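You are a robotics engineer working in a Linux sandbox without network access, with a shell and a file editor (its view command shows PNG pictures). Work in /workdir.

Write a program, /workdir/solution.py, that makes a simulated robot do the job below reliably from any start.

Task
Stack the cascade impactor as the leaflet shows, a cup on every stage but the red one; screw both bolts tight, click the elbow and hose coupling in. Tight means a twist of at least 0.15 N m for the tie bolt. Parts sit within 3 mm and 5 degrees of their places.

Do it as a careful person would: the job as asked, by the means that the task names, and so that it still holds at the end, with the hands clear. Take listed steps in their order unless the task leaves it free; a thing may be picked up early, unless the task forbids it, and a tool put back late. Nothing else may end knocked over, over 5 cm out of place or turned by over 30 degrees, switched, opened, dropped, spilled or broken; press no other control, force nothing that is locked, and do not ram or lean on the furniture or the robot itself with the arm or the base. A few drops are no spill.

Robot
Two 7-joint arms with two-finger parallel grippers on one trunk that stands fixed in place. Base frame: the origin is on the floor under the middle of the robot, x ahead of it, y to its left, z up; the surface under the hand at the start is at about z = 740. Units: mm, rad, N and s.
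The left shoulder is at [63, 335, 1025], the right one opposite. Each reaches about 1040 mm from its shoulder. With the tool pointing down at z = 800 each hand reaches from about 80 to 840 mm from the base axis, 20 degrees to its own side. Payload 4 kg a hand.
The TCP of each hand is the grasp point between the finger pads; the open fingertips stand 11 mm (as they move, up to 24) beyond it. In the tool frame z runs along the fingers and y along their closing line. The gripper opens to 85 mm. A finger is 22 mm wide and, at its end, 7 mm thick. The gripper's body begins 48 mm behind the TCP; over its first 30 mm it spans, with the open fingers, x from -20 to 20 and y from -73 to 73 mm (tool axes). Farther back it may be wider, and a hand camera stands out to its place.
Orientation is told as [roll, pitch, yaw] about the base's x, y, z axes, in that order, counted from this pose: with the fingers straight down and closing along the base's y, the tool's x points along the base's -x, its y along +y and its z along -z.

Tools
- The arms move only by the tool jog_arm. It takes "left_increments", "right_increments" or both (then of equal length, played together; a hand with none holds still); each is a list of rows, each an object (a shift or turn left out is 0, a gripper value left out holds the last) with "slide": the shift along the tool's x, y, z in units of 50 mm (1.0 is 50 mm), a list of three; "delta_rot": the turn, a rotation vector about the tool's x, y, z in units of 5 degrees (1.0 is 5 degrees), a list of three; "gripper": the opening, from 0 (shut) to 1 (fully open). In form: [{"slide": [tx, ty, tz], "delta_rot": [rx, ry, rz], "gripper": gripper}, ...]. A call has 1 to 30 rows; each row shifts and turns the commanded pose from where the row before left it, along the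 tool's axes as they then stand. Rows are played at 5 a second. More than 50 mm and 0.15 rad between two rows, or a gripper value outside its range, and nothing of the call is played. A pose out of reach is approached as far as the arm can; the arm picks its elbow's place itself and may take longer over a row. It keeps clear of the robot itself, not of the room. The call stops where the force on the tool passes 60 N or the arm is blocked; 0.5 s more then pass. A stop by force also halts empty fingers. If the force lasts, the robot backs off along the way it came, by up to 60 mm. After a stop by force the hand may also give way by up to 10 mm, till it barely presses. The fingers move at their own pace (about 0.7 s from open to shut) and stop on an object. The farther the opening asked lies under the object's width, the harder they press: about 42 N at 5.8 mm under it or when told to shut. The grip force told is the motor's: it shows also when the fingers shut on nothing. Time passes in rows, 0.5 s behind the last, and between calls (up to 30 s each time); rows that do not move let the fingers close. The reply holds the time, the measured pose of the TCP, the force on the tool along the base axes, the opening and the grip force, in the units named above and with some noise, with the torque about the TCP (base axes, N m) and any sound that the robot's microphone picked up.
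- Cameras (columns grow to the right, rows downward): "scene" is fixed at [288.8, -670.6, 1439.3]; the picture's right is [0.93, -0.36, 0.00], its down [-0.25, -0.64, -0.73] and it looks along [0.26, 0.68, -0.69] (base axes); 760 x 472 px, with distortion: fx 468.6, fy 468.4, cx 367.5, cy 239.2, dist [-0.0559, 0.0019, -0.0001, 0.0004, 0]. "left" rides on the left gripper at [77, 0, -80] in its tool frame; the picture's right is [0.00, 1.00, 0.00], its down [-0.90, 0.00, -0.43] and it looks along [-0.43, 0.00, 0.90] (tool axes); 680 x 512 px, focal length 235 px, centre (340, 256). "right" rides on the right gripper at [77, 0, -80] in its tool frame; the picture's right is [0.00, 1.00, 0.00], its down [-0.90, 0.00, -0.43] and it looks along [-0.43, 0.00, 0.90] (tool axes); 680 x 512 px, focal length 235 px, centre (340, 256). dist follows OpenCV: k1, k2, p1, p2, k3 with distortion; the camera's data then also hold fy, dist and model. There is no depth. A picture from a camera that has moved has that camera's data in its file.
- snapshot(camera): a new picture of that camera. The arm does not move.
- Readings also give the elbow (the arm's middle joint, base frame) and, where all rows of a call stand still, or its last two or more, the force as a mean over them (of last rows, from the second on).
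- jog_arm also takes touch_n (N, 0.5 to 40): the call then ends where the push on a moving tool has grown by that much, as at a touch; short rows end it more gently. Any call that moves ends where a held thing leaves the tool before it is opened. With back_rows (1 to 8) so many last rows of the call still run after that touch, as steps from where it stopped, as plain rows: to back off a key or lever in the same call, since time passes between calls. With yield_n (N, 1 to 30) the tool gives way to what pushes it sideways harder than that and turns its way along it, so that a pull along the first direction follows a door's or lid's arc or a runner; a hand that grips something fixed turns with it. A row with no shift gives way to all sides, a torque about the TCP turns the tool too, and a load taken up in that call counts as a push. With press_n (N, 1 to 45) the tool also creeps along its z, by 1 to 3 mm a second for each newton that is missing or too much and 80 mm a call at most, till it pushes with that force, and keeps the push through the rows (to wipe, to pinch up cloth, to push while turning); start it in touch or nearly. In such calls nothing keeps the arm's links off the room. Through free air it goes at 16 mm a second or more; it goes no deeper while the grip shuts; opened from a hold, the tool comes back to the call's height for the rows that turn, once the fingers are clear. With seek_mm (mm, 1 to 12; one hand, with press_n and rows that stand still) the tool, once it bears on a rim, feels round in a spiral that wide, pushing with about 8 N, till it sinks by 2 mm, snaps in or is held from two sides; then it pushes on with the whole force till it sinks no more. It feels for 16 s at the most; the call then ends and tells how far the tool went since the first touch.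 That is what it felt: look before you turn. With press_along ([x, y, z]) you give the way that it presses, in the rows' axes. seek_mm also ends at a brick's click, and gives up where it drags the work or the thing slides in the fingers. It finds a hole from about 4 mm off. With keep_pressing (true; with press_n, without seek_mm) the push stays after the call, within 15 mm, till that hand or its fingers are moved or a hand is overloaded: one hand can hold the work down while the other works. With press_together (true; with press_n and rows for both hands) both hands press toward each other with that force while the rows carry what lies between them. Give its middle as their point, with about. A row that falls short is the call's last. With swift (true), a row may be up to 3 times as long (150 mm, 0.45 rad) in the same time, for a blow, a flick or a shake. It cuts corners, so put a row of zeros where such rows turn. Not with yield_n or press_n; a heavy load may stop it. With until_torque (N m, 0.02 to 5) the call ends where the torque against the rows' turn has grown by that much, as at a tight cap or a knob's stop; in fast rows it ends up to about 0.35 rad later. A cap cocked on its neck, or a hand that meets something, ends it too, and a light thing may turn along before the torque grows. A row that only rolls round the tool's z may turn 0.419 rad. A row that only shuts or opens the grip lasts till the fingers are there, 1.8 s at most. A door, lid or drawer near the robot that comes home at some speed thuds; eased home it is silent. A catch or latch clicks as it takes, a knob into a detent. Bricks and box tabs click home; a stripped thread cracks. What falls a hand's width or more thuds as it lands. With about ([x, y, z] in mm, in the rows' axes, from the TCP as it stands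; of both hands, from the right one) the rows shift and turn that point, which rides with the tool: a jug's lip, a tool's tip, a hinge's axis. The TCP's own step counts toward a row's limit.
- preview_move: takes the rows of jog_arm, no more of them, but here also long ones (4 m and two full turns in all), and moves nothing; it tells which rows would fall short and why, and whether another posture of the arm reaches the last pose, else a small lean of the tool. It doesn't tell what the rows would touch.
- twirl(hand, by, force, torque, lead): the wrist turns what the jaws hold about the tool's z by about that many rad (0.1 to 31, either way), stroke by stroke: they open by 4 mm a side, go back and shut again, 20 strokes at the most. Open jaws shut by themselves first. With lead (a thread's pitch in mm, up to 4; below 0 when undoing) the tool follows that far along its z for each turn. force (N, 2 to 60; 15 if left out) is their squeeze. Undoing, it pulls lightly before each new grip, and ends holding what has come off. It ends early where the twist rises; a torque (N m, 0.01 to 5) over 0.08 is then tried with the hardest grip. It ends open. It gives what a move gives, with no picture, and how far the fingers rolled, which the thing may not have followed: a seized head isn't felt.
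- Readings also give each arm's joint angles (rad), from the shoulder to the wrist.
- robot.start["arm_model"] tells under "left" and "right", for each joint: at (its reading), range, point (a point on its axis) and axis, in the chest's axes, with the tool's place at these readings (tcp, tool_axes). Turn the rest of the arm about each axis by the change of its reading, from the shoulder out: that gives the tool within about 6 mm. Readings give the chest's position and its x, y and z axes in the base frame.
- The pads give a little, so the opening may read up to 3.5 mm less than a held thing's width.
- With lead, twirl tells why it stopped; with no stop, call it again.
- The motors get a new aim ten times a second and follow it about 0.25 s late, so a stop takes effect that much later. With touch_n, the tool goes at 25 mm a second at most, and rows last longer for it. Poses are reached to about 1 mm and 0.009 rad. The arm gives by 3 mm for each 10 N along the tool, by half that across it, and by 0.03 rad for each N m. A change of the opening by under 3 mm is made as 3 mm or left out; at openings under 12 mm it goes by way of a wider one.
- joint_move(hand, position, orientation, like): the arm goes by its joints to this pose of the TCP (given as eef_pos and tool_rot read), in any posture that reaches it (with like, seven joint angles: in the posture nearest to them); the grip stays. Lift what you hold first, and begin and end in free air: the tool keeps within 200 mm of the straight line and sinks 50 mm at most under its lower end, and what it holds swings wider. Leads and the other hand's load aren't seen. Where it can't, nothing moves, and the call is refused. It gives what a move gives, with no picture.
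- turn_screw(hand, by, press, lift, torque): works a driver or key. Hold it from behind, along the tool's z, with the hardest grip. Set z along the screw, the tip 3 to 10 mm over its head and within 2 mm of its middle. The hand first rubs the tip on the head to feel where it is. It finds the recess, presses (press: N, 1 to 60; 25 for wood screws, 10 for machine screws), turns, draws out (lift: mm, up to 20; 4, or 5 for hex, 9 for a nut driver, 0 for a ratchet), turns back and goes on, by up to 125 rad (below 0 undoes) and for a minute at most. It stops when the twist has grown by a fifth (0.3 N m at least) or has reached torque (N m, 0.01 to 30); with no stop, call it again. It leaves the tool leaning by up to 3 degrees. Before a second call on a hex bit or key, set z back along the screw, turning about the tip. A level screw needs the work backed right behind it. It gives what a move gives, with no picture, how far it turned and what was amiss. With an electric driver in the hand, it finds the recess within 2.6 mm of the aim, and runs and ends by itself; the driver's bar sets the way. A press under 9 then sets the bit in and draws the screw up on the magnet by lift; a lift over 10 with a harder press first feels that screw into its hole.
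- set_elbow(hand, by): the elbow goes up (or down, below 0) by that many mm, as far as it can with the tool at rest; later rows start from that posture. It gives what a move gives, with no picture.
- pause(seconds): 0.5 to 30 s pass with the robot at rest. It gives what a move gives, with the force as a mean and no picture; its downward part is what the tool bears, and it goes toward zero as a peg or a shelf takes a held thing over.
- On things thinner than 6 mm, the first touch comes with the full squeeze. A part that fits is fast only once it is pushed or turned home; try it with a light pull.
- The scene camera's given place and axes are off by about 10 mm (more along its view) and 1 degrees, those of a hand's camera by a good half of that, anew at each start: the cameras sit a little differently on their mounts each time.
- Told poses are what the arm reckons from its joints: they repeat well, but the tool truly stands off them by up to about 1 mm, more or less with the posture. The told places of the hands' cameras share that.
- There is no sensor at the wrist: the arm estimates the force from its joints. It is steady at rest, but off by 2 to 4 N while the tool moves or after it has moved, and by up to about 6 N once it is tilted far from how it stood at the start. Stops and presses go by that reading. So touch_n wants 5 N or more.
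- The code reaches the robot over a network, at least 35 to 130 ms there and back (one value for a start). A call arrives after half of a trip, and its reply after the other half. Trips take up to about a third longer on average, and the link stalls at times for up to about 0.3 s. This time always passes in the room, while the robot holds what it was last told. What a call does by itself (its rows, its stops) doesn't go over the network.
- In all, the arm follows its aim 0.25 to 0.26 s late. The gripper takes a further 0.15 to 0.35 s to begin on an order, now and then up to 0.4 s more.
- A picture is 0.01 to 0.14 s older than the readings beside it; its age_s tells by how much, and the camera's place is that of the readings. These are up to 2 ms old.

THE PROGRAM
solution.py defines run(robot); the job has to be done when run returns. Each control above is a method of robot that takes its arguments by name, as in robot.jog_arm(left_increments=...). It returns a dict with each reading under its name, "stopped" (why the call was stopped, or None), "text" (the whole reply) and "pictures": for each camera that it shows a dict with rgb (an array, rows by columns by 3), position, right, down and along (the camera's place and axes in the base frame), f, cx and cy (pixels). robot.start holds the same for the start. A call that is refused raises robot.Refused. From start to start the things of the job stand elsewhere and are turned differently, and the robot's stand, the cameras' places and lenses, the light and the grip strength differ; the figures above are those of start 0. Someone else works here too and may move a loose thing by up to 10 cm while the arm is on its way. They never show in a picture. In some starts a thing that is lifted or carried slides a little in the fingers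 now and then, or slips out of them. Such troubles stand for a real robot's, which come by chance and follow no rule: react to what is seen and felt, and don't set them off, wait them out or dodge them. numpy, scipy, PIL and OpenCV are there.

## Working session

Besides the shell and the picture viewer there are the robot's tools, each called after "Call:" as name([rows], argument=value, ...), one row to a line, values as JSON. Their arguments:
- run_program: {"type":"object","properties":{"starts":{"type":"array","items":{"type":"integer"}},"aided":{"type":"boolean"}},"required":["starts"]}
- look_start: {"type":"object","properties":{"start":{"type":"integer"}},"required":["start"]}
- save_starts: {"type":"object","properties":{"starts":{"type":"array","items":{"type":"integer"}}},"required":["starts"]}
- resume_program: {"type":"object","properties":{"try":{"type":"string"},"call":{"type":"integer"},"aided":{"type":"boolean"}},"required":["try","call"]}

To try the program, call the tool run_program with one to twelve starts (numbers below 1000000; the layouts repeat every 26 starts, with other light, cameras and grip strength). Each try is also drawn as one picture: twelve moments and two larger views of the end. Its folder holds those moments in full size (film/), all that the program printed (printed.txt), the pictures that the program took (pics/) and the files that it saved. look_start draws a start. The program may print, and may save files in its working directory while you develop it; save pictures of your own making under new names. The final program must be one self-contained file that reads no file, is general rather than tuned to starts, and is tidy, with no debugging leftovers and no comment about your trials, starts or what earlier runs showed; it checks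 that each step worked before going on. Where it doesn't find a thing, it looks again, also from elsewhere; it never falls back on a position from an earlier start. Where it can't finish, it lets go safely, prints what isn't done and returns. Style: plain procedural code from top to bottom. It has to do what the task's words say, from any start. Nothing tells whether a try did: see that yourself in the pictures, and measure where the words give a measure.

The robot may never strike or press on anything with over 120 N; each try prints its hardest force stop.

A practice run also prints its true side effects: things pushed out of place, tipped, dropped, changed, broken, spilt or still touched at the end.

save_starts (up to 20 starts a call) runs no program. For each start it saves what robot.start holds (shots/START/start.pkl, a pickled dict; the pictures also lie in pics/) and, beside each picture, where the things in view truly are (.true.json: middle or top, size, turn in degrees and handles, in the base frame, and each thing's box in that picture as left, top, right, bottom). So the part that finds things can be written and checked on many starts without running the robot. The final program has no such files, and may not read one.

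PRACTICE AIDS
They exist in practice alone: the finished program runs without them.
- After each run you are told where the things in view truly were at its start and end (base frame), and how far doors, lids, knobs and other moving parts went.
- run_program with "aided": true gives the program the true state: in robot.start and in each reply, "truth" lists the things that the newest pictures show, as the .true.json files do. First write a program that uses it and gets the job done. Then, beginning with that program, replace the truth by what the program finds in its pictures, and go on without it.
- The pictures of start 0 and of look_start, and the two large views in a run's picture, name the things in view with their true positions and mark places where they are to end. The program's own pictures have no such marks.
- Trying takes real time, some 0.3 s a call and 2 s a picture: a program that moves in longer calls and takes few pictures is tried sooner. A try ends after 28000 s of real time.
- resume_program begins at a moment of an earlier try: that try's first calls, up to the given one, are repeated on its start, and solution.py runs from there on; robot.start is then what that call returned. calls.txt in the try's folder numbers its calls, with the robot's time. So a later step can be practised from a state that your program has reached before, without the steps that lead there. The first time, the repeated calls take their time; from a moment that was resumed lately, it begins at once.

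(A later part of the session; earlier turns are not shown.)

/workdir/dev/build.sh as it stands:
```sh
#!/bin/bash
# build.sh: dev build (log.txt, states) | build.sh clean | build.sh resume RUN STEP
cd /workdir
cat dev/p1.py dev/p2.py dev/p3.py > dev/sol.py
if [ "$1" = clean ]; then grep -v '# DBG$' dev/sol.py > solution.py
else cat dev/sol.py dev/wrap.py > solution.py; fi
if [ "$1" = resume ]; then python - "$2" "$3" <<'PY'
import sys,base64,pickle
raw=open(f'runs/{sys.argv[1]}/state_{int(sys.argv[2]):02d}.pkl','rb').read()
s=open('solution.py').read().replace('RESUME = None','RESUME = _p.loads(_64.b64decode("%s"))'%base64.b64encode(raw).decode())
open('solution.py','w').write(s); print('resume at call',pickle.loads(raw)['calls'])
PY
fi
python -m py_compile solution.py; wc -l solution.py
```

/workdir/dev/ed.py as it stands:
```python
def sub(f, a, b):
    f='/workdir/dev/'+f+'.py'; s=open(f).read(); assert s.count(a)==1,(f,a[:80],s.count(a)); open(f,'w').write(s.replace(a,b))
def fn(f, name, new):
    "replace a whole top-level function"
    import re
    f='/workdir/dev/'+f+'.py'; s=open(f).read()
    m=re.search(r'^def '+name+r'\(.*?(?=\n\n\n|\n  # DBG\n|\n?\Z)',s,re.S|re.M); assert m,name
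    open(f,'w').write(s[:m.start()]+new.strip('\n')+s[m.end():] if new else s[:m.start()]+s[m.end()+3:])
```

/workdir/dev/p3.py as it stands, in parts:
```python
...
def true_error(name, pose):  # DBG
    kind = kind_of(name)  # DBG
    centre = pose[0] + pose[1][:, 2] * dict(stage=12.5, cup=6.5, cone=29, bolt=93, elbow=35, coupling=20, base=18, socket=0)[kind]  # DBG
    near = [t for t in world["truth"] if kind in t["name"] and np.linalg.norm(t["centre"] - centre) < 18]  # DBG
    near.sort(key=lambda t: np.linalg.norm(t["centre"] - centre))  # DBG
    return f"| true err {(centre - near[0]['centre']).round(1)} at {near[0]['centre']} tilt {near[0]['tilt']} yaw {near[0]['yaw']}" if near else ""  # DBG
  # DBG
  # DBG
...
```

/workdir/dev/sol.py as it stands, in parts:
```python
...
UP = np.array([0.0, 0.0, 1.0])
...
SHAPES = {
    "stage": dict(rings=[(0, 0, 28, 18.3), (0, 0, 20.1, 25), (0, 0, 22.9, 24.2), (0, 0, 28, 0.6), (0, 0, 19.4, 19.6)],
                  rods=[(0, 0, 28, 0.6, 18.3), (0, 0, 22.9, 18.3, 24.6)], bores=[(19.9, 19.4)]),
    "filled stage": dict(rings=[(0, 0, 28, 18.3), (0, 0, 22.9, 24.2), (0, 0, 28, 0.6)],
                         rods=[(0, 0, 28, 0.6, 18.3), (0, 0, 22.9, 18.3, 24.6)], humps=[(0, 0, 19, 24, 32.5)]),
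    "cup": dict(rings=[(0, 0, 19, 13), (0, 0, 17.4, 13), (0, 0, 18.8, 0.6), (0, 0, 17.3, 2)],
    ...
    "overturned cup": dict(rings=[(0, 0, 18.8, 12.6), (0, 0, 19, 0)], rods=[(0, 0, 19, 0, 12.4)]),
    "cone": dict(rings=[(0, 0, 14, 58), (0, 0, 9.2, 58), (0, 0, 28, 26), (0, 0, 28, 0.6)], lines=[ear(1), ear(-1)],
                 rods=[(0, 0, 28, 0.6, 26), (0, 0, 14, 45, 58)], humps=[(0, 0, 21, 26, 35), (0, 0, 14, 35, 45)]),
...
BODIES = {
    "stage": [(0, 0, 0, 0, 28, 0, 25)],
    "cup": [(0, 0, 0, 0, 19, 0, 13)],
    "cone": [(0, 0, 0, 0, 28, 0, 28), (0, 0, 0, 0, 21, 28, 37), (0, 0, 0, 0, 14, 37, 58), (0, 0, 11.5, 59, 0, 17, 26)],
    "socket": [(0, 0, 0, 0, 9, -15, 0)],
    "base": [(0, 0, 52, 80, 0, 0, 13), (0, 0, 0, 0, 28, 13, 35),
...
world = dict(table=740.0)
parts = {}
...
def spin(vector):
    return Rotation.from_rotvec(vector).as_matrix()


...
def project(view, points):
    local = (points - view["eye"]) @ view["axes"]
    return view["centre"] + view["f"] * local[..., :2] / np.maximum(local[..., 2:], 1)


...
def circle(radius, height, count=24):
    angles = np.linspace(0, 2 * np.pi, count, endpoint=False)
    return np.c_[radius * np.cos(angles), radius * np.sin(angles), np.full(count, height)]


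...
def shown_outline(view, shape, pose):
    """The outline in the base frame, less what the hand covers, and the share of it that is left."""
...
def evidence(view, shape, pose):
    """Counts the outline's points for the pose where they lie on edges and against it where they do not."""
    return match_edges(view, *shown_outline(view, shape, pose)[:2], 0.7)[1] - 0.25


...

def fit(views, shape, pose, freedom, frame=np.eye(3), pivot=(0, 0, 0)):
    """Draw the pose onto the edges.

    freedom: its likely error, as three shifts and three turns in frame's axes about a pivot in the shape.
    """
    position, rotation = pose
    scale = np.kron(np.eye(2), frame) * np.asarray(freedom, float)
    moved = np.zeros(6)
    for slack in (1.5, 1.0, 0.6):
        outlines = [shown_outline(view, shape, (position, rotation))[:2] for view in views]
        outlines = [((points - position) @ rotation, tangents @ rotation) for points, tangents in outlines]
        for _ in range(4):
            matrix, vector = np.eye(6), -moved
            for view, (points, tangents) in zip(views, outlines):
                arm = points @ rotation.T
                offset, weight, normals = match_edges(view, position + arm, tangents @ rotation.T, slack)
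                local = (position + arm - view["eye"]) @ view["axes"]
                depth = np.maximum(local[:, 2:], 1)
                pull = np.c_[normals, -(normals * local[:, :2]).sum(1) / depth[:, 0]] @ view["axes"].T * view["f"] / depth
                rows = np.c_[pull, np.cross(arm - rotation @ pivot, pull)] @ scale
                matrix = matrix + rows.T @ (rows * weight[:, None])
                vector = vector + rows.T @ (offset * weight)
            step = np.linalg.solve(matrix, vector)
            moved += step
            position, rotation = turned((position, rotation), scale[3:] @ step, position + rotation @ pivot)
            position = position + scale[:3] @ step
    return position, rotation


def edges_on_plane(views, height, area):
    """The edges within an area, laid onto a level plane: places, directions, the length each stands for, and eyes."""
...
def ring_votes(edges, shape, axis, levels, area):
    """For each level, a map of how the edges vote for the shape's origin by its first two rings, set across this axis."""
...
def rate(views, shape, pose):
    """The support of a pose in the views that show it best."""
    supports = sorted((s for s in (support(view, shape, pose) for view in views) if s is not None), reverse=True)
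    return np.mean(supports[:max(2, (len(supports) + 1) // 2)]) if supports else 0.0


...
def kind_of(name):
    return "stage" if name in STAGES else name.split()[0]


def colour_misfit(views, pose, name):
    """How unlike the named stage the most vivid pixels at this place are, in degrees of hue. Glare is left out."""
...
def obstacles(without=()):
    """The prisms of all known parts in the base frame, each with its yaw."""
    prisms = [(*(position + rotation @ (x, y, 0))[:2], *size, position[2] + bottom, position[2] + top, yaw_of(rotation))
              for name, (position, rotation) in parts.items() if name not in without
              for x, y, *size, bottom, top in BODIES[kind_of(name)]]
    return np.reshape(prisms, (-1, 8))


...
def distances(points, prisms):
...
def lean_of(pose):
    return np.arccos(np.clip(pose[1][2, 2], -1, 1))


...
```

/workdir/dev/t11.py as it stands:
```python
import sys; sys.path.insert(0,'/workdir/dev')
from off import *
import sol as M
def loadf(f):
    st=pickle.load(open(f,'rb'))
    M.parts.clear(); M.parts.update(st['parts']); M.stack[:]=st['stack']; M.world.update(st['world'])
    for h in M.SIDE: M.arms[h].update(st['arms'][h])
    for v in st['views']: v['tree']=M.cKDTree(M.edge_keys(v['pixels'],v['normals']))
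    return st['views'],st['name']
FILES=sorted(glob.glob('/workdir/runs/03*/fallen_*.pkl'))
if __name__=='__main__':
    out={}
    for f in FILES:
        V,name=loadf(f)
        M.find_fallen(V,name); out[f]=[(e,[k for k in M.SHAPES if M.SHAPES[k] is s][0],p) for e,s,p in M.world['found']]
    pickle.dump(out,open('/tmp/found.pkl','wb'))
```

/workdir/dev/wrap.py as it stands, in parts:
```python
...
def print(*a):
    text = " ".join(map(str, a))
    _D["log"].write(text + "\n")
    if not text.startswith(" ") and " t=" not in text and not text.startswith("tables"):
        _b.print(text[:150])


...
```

View /workdir/view/a.png

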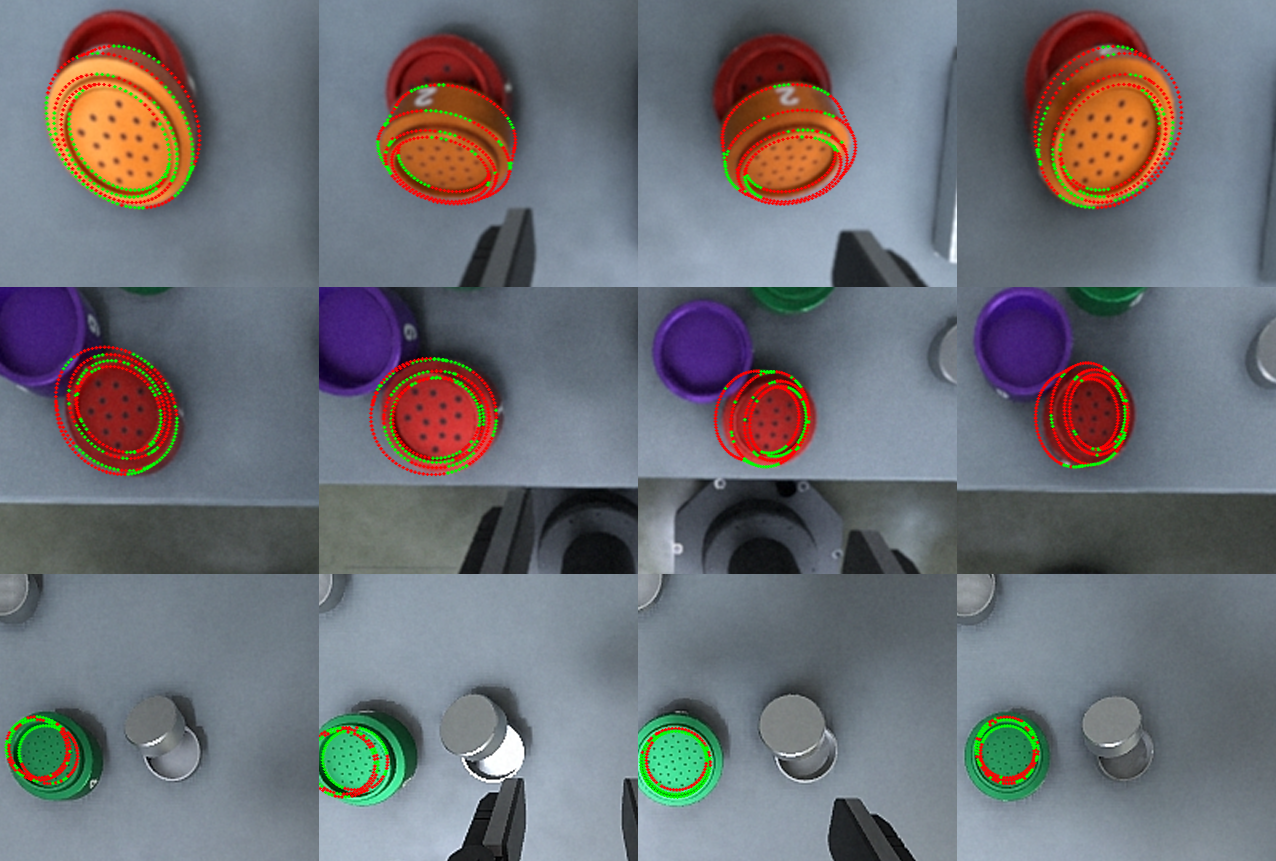

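```bash
cd /workdir; cat > /tmp/e3.py <<'EOF'
import sys; sys.path.insert(0,'/workdir/dev')
from ed import *
sub('p1','def fit(views, shape, pose, freedom, frame=np.eye(3), pivot=(0, 0, 0)):','def fit(views, shape, pose, freedom, frame=np.eye(3), pivot=(0, 0, 0), slacks=(1.5, 1.0, 0.6)):')
sub('p1','    for slack in (1.5, 1.0, 0.6):\n','    for slack in slacks:\n')
sub('p1','''    "cone": dict(rings=[(0, 0, 14, 58)''','''    "cup floor": dict(rings=[(0, 0, 17.3, 2)], humps=[(0, 0, 19, 0.6, 13)], bores=[(17.4, 1.8)]),
    "cone": dict(rings=[(0, 0, 14, 58)''')
fn('p3','find_fallen','''
def without_others(view, name):
    """The view with the outlines of all other parts blanked out."""
    mask = view["open"].copy()
    for other in set(parts) - {name}:
        for pixel in project(view, shown_outline(view, SHAPES[kind_of(other)], parts[other])[0]):
            cv2.circle(mask, pixel.round().astype(int).tolist(), 2, 0, -1)
    return dict(view, open=mask)


def find_fallen(views, name):
    """Look for a stage or cup near its last place, in any way that it may lie.

    Returns the likeliest: its rating, its pose as a disc with the upper face up, and whether that face is the underside.
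    """
    kind, known, views = kind_of(name), obstacles([name]), [without_others(view, name) for view in views]
    middle, area = BODIES[kind][0][-1] / 2 * UP, parts[name][0][:2] + [[-150], [150]]
    edges = edges_on_plane(views, world["table"] + 15, area)
    edges = [each[np.argsort(-edges[2])[:4000]] for each in edges]
    levels, guesses, found = world["table"] + np.arange(0, 41, 4), [], []
    for lean in np.radians(np.arange(0, 91, 12.5)):
        for direction in circle(1, 0, int(28 * np.sin(lean)) + 1):
            rotation = spin(lean * direction)
            for shape in (SHAPES[kind], SHAPES["overturned " + kind]):
                votes = ring_votes(edges, shape, rotation[:, 2], levels, area)
                cells = np.argwhere(votes > 0.5 * votes.max())
                spots = np.c_[area[0] + 2 * cells[:, 1:], levels[cells[:, 0]]]
                strengths = votes[tuple(cells.T)] * (distances(spots + rotation @ middle, known).min(1) > 4)
                guesses.append((strengths.max(), shape, (spots[strengths.argmax()], rotation)))
    for _, shape, pose in sorted(guesses, key=lambda guess: -guess[0])[:24]:
        pose = fit(views, shape, pose, (5, 5, 5, 0.2, 0.2, 0), pose[1], middle, (3.0, 2.0, 1.5, 1.0, 0.6))
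        clear = distances(pose[0] + pose[1] @ middle, known).min() > 4.5
        if clear and (kind == "cup" or colour_misfit(views, pose, name) < 24):
            found.append((sum(evidence(view, shape, pose).sum() for view in views), shape, pose))
    world["found"] = sorted(found, key=lambda item: -item[0])  # DBG
    if not found:
        return 0.0, None, False
    _, shape, pose = max(found, key=lambda item: item[0])
    overturned = rate(views, SHAPES["cup floor"], pose) < 0.25 if kind == "cup" else shape is not SHAPES[kind]
    return rate(views, shape, pose), pose, overturned
''')
EOF
python /tmp/e3.py; dev/build.sh; cat > dev/t12.py <<'EOF'
from t11 import *
from multiprocessing import Pool
def one(f):
    cv2.setNumThreads(1)
    V,name=loadf(f); t=time.time(); r,p,o=M.find_fallen(V,name); tag=f.split('start')[1].replace('/fallen','')[:-4]
    fd=M.world['found']
    return f"{tag} {name} r={r:.2f} {'over' if o else 'up'} "+(f"lean {np.degrees(M.lean_of(p)):.0f} ev {[round(e) for e,_,_ in fd[:24:4]]} {M.true_error(name,p)[2:]} t={time.time()-t:.0f}" if p else '')
if __name__=='__main__':
    with Pool(2) as P:
        for l in P.imap(one,[f for f in FILES if any(a in f for a in sys.argv[1:] or [''])]): print(l,flush=True)
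EOF
cd dev; OMP_NUM_THREADS=1 timeout 560 python t12.py
```

```text
1545 solution.py
17_131 red r=0.61 over lean 2 ev [344, 344, 338, 183, 118, 68] true err [ 0.4 -0.5 -0.1] at [547.0, 103.0, 752.0] tilt 180 yaw 11.0 t=9
17_194 cup 2 r=0.68 over lean 2 ev [158, 157, 115, 114, 114, 113] true err [ 0.3 -0.1 -1.4] at [547.0, -297.0, 746.0] tilt 180 yaw -31.0 t=9
17_266 black r=0.49 over lean 34 ev [187, 15, -39, -54, -70, -80] true err [-0.3  0.2 -1.9] at [764.0, -68.0, 763.0] tilt 146 yaw 134.0 t=10
17_309 cup 6 r=0.50 up lean 27 ev [167, 166, 163, 110, 53, 18] true err [ 0.6  0.2 -0.3] at [639.0, -384.0, 754.0] tilt 28 yaw -27.0 t=9
17_357 blue r=0.51 over lean 43 ev [226, 106, 0, -10, -25] true err [ 0.4 -0.4 -0.2] at [571.0, 15.0, 764.0] tilt 135 yaw -45.0 t=10
17_68 cup 3 r=0.72 over lean 4 ev [154, 154, 134, 133, 133, 132] true err [-0.1  0.7 -1. ] at [507.0, -358.0, 746.0] tilt 180 yaw 155.0 t=9
18_121 purple r=0.71 over lean 2 ev [430, 430, 424, 256, 210, 144] true err [ 0.6 -0.7  1. ] at [521.0, -112.0, 752.0] tilt 180 yaw -33.0 t=10
18_182 cup 3 r=0.69 over lean 3 ev [162, 160, 130, 128, 127, 125]  t=9
18_203 blue r=0.60 up lean 23 ev [406, 404, 98, -11] true err [ 0.2 -1.3  0.8] at [751.0, -145.0, 762.0] tilt 24 yaw 46.0 t=10
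18_232 cup 2 r=0.48 up lean 1 ev [139, 137, 136, 109, 90, 82] true err [0.5 0.8 0.4] at [555.0, 118.0, 746.0] tilt 0 yaw 67.0 t=9
18_249 orange r=0.27 up lean 25 ev [3, -21, -76]  t=9
18_305 cup 6 r=0.42 up lean 14 ev [56, 48, 44, 27]  t=8
18_60 cup 1 r=0.73 over lean 3 ev [169, 168, 151, 150, 150, 149] true err [ 0.2 -1.  -1.4] at [562.0, -332.0, 746.0] tilt 180 yaw 3.0 t=7
20_122 red r=0.58 over lean 1 ev [324, 323, 179, 131, 89, 47]  t=11
20_176 yellow r=0.50 up lean 45 ev [199, 53, 36, 24] true err [ 4.1 -2.5  5. ] at [557.0, -62.0, 764.0] tilt 135 yaw -102.0 t=9
20_249 cup 1 r=0.57 up lean 26 ev [115, 76, -7, -30, -41, -113] true err [-0.1 -0.2  0.6] at [685.0, -153.0, 762.0] tilt 26 yaw -50.0 t=10
20_297 blue r=0.62 over lean 1 ev [359, 358, 357, 283, 244, 157]  t=7
20_60 cup 4 r=0.72 over lean 2 ev [160, 155, 141, 139, 138, 137]  t=8
21_124 red r=0.61 over lean 1 ev [348, 347, 346, 232, 116, 95] true err [-0.2  0.7  0.3] at [636.0, 230.0, 752.0] tilt 180 yaw -13.0 t=10
21_194 cup 2 r=0.65 over lean 23 ev [115, 100, 95, 95, 79, 13] true err [ 0.1 -0.1 -0.6] at [514.0, -50.0, 754.0] tilt 155 yaw 1.0 t=6
21_224 black r=0.50 up lean 28 ev [283, 87, 25, 14, -3, -13] true err [ 0.9 -0.2 -0.7] at [763.0, -57.0, 764.0] tilt 29 yaw -128.0 t=9
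21_278 cup 1 r=0.64 over lean 36 ev [136, 134, 108, 19, 11, -1] true err [ 0.2 -0.4 -0.6] at [762.0, -78.0, 757.0] tilt 143 yaw 62.0 t=8
21_61 cup 6 r=0.66 over lean 1 ev [155, 154, 100, 100, 100, 99]  t=8
24_167 cup 6 r=0.55 up lean 1 ev [196, 196, 195, 195, 128, 127]  t=9
24_262 cup 4 r=0.52 up lean 32 ev [165, 160, 104, 93, 63, 42]  t=7
24_291 red r=0.00 up 
24_60 cup 3 r=0.62 over lean 1 ev [136, 135, 87, 85, 83, 82]  t=7
24_98 yellow r=0.61 over lean 1 ev [346, 345, 234, 234, 115, 97]  t=7
3_125 orange r=0.70 over lean 1 ev [445, 445, 299, 264, 115, 84]  t=10
3_187 cup 3 r=0.71 over lean 1 ev [150, 150, 111, 109, 108, 107] true err [ 0.  0. -1.] at [578.0, -233.0, 746.0] tilt 180 yaw 157.0 t=9
3_258 cup 1 r=0.69 over lean 2 ev [155, 154, 102, 102, 101, 100] true err [ 0.5  0.1 -0.9] at [537.0, -112.0, 746.0] tilt 180 yaw 73.0 t=8
3_294 green r=0.68 over lean 1 ev [410, 408, 234, 150, 118, 56]  t=9
3_60 cup 6 r=0.74 over lean 1 ev [171, 169, 121, 120, 120, 117] true err [ 0.2  0.1 -1.5] at [538.0, -173.0, 746.0] tilt 180 yaw 88.0 t=8
```

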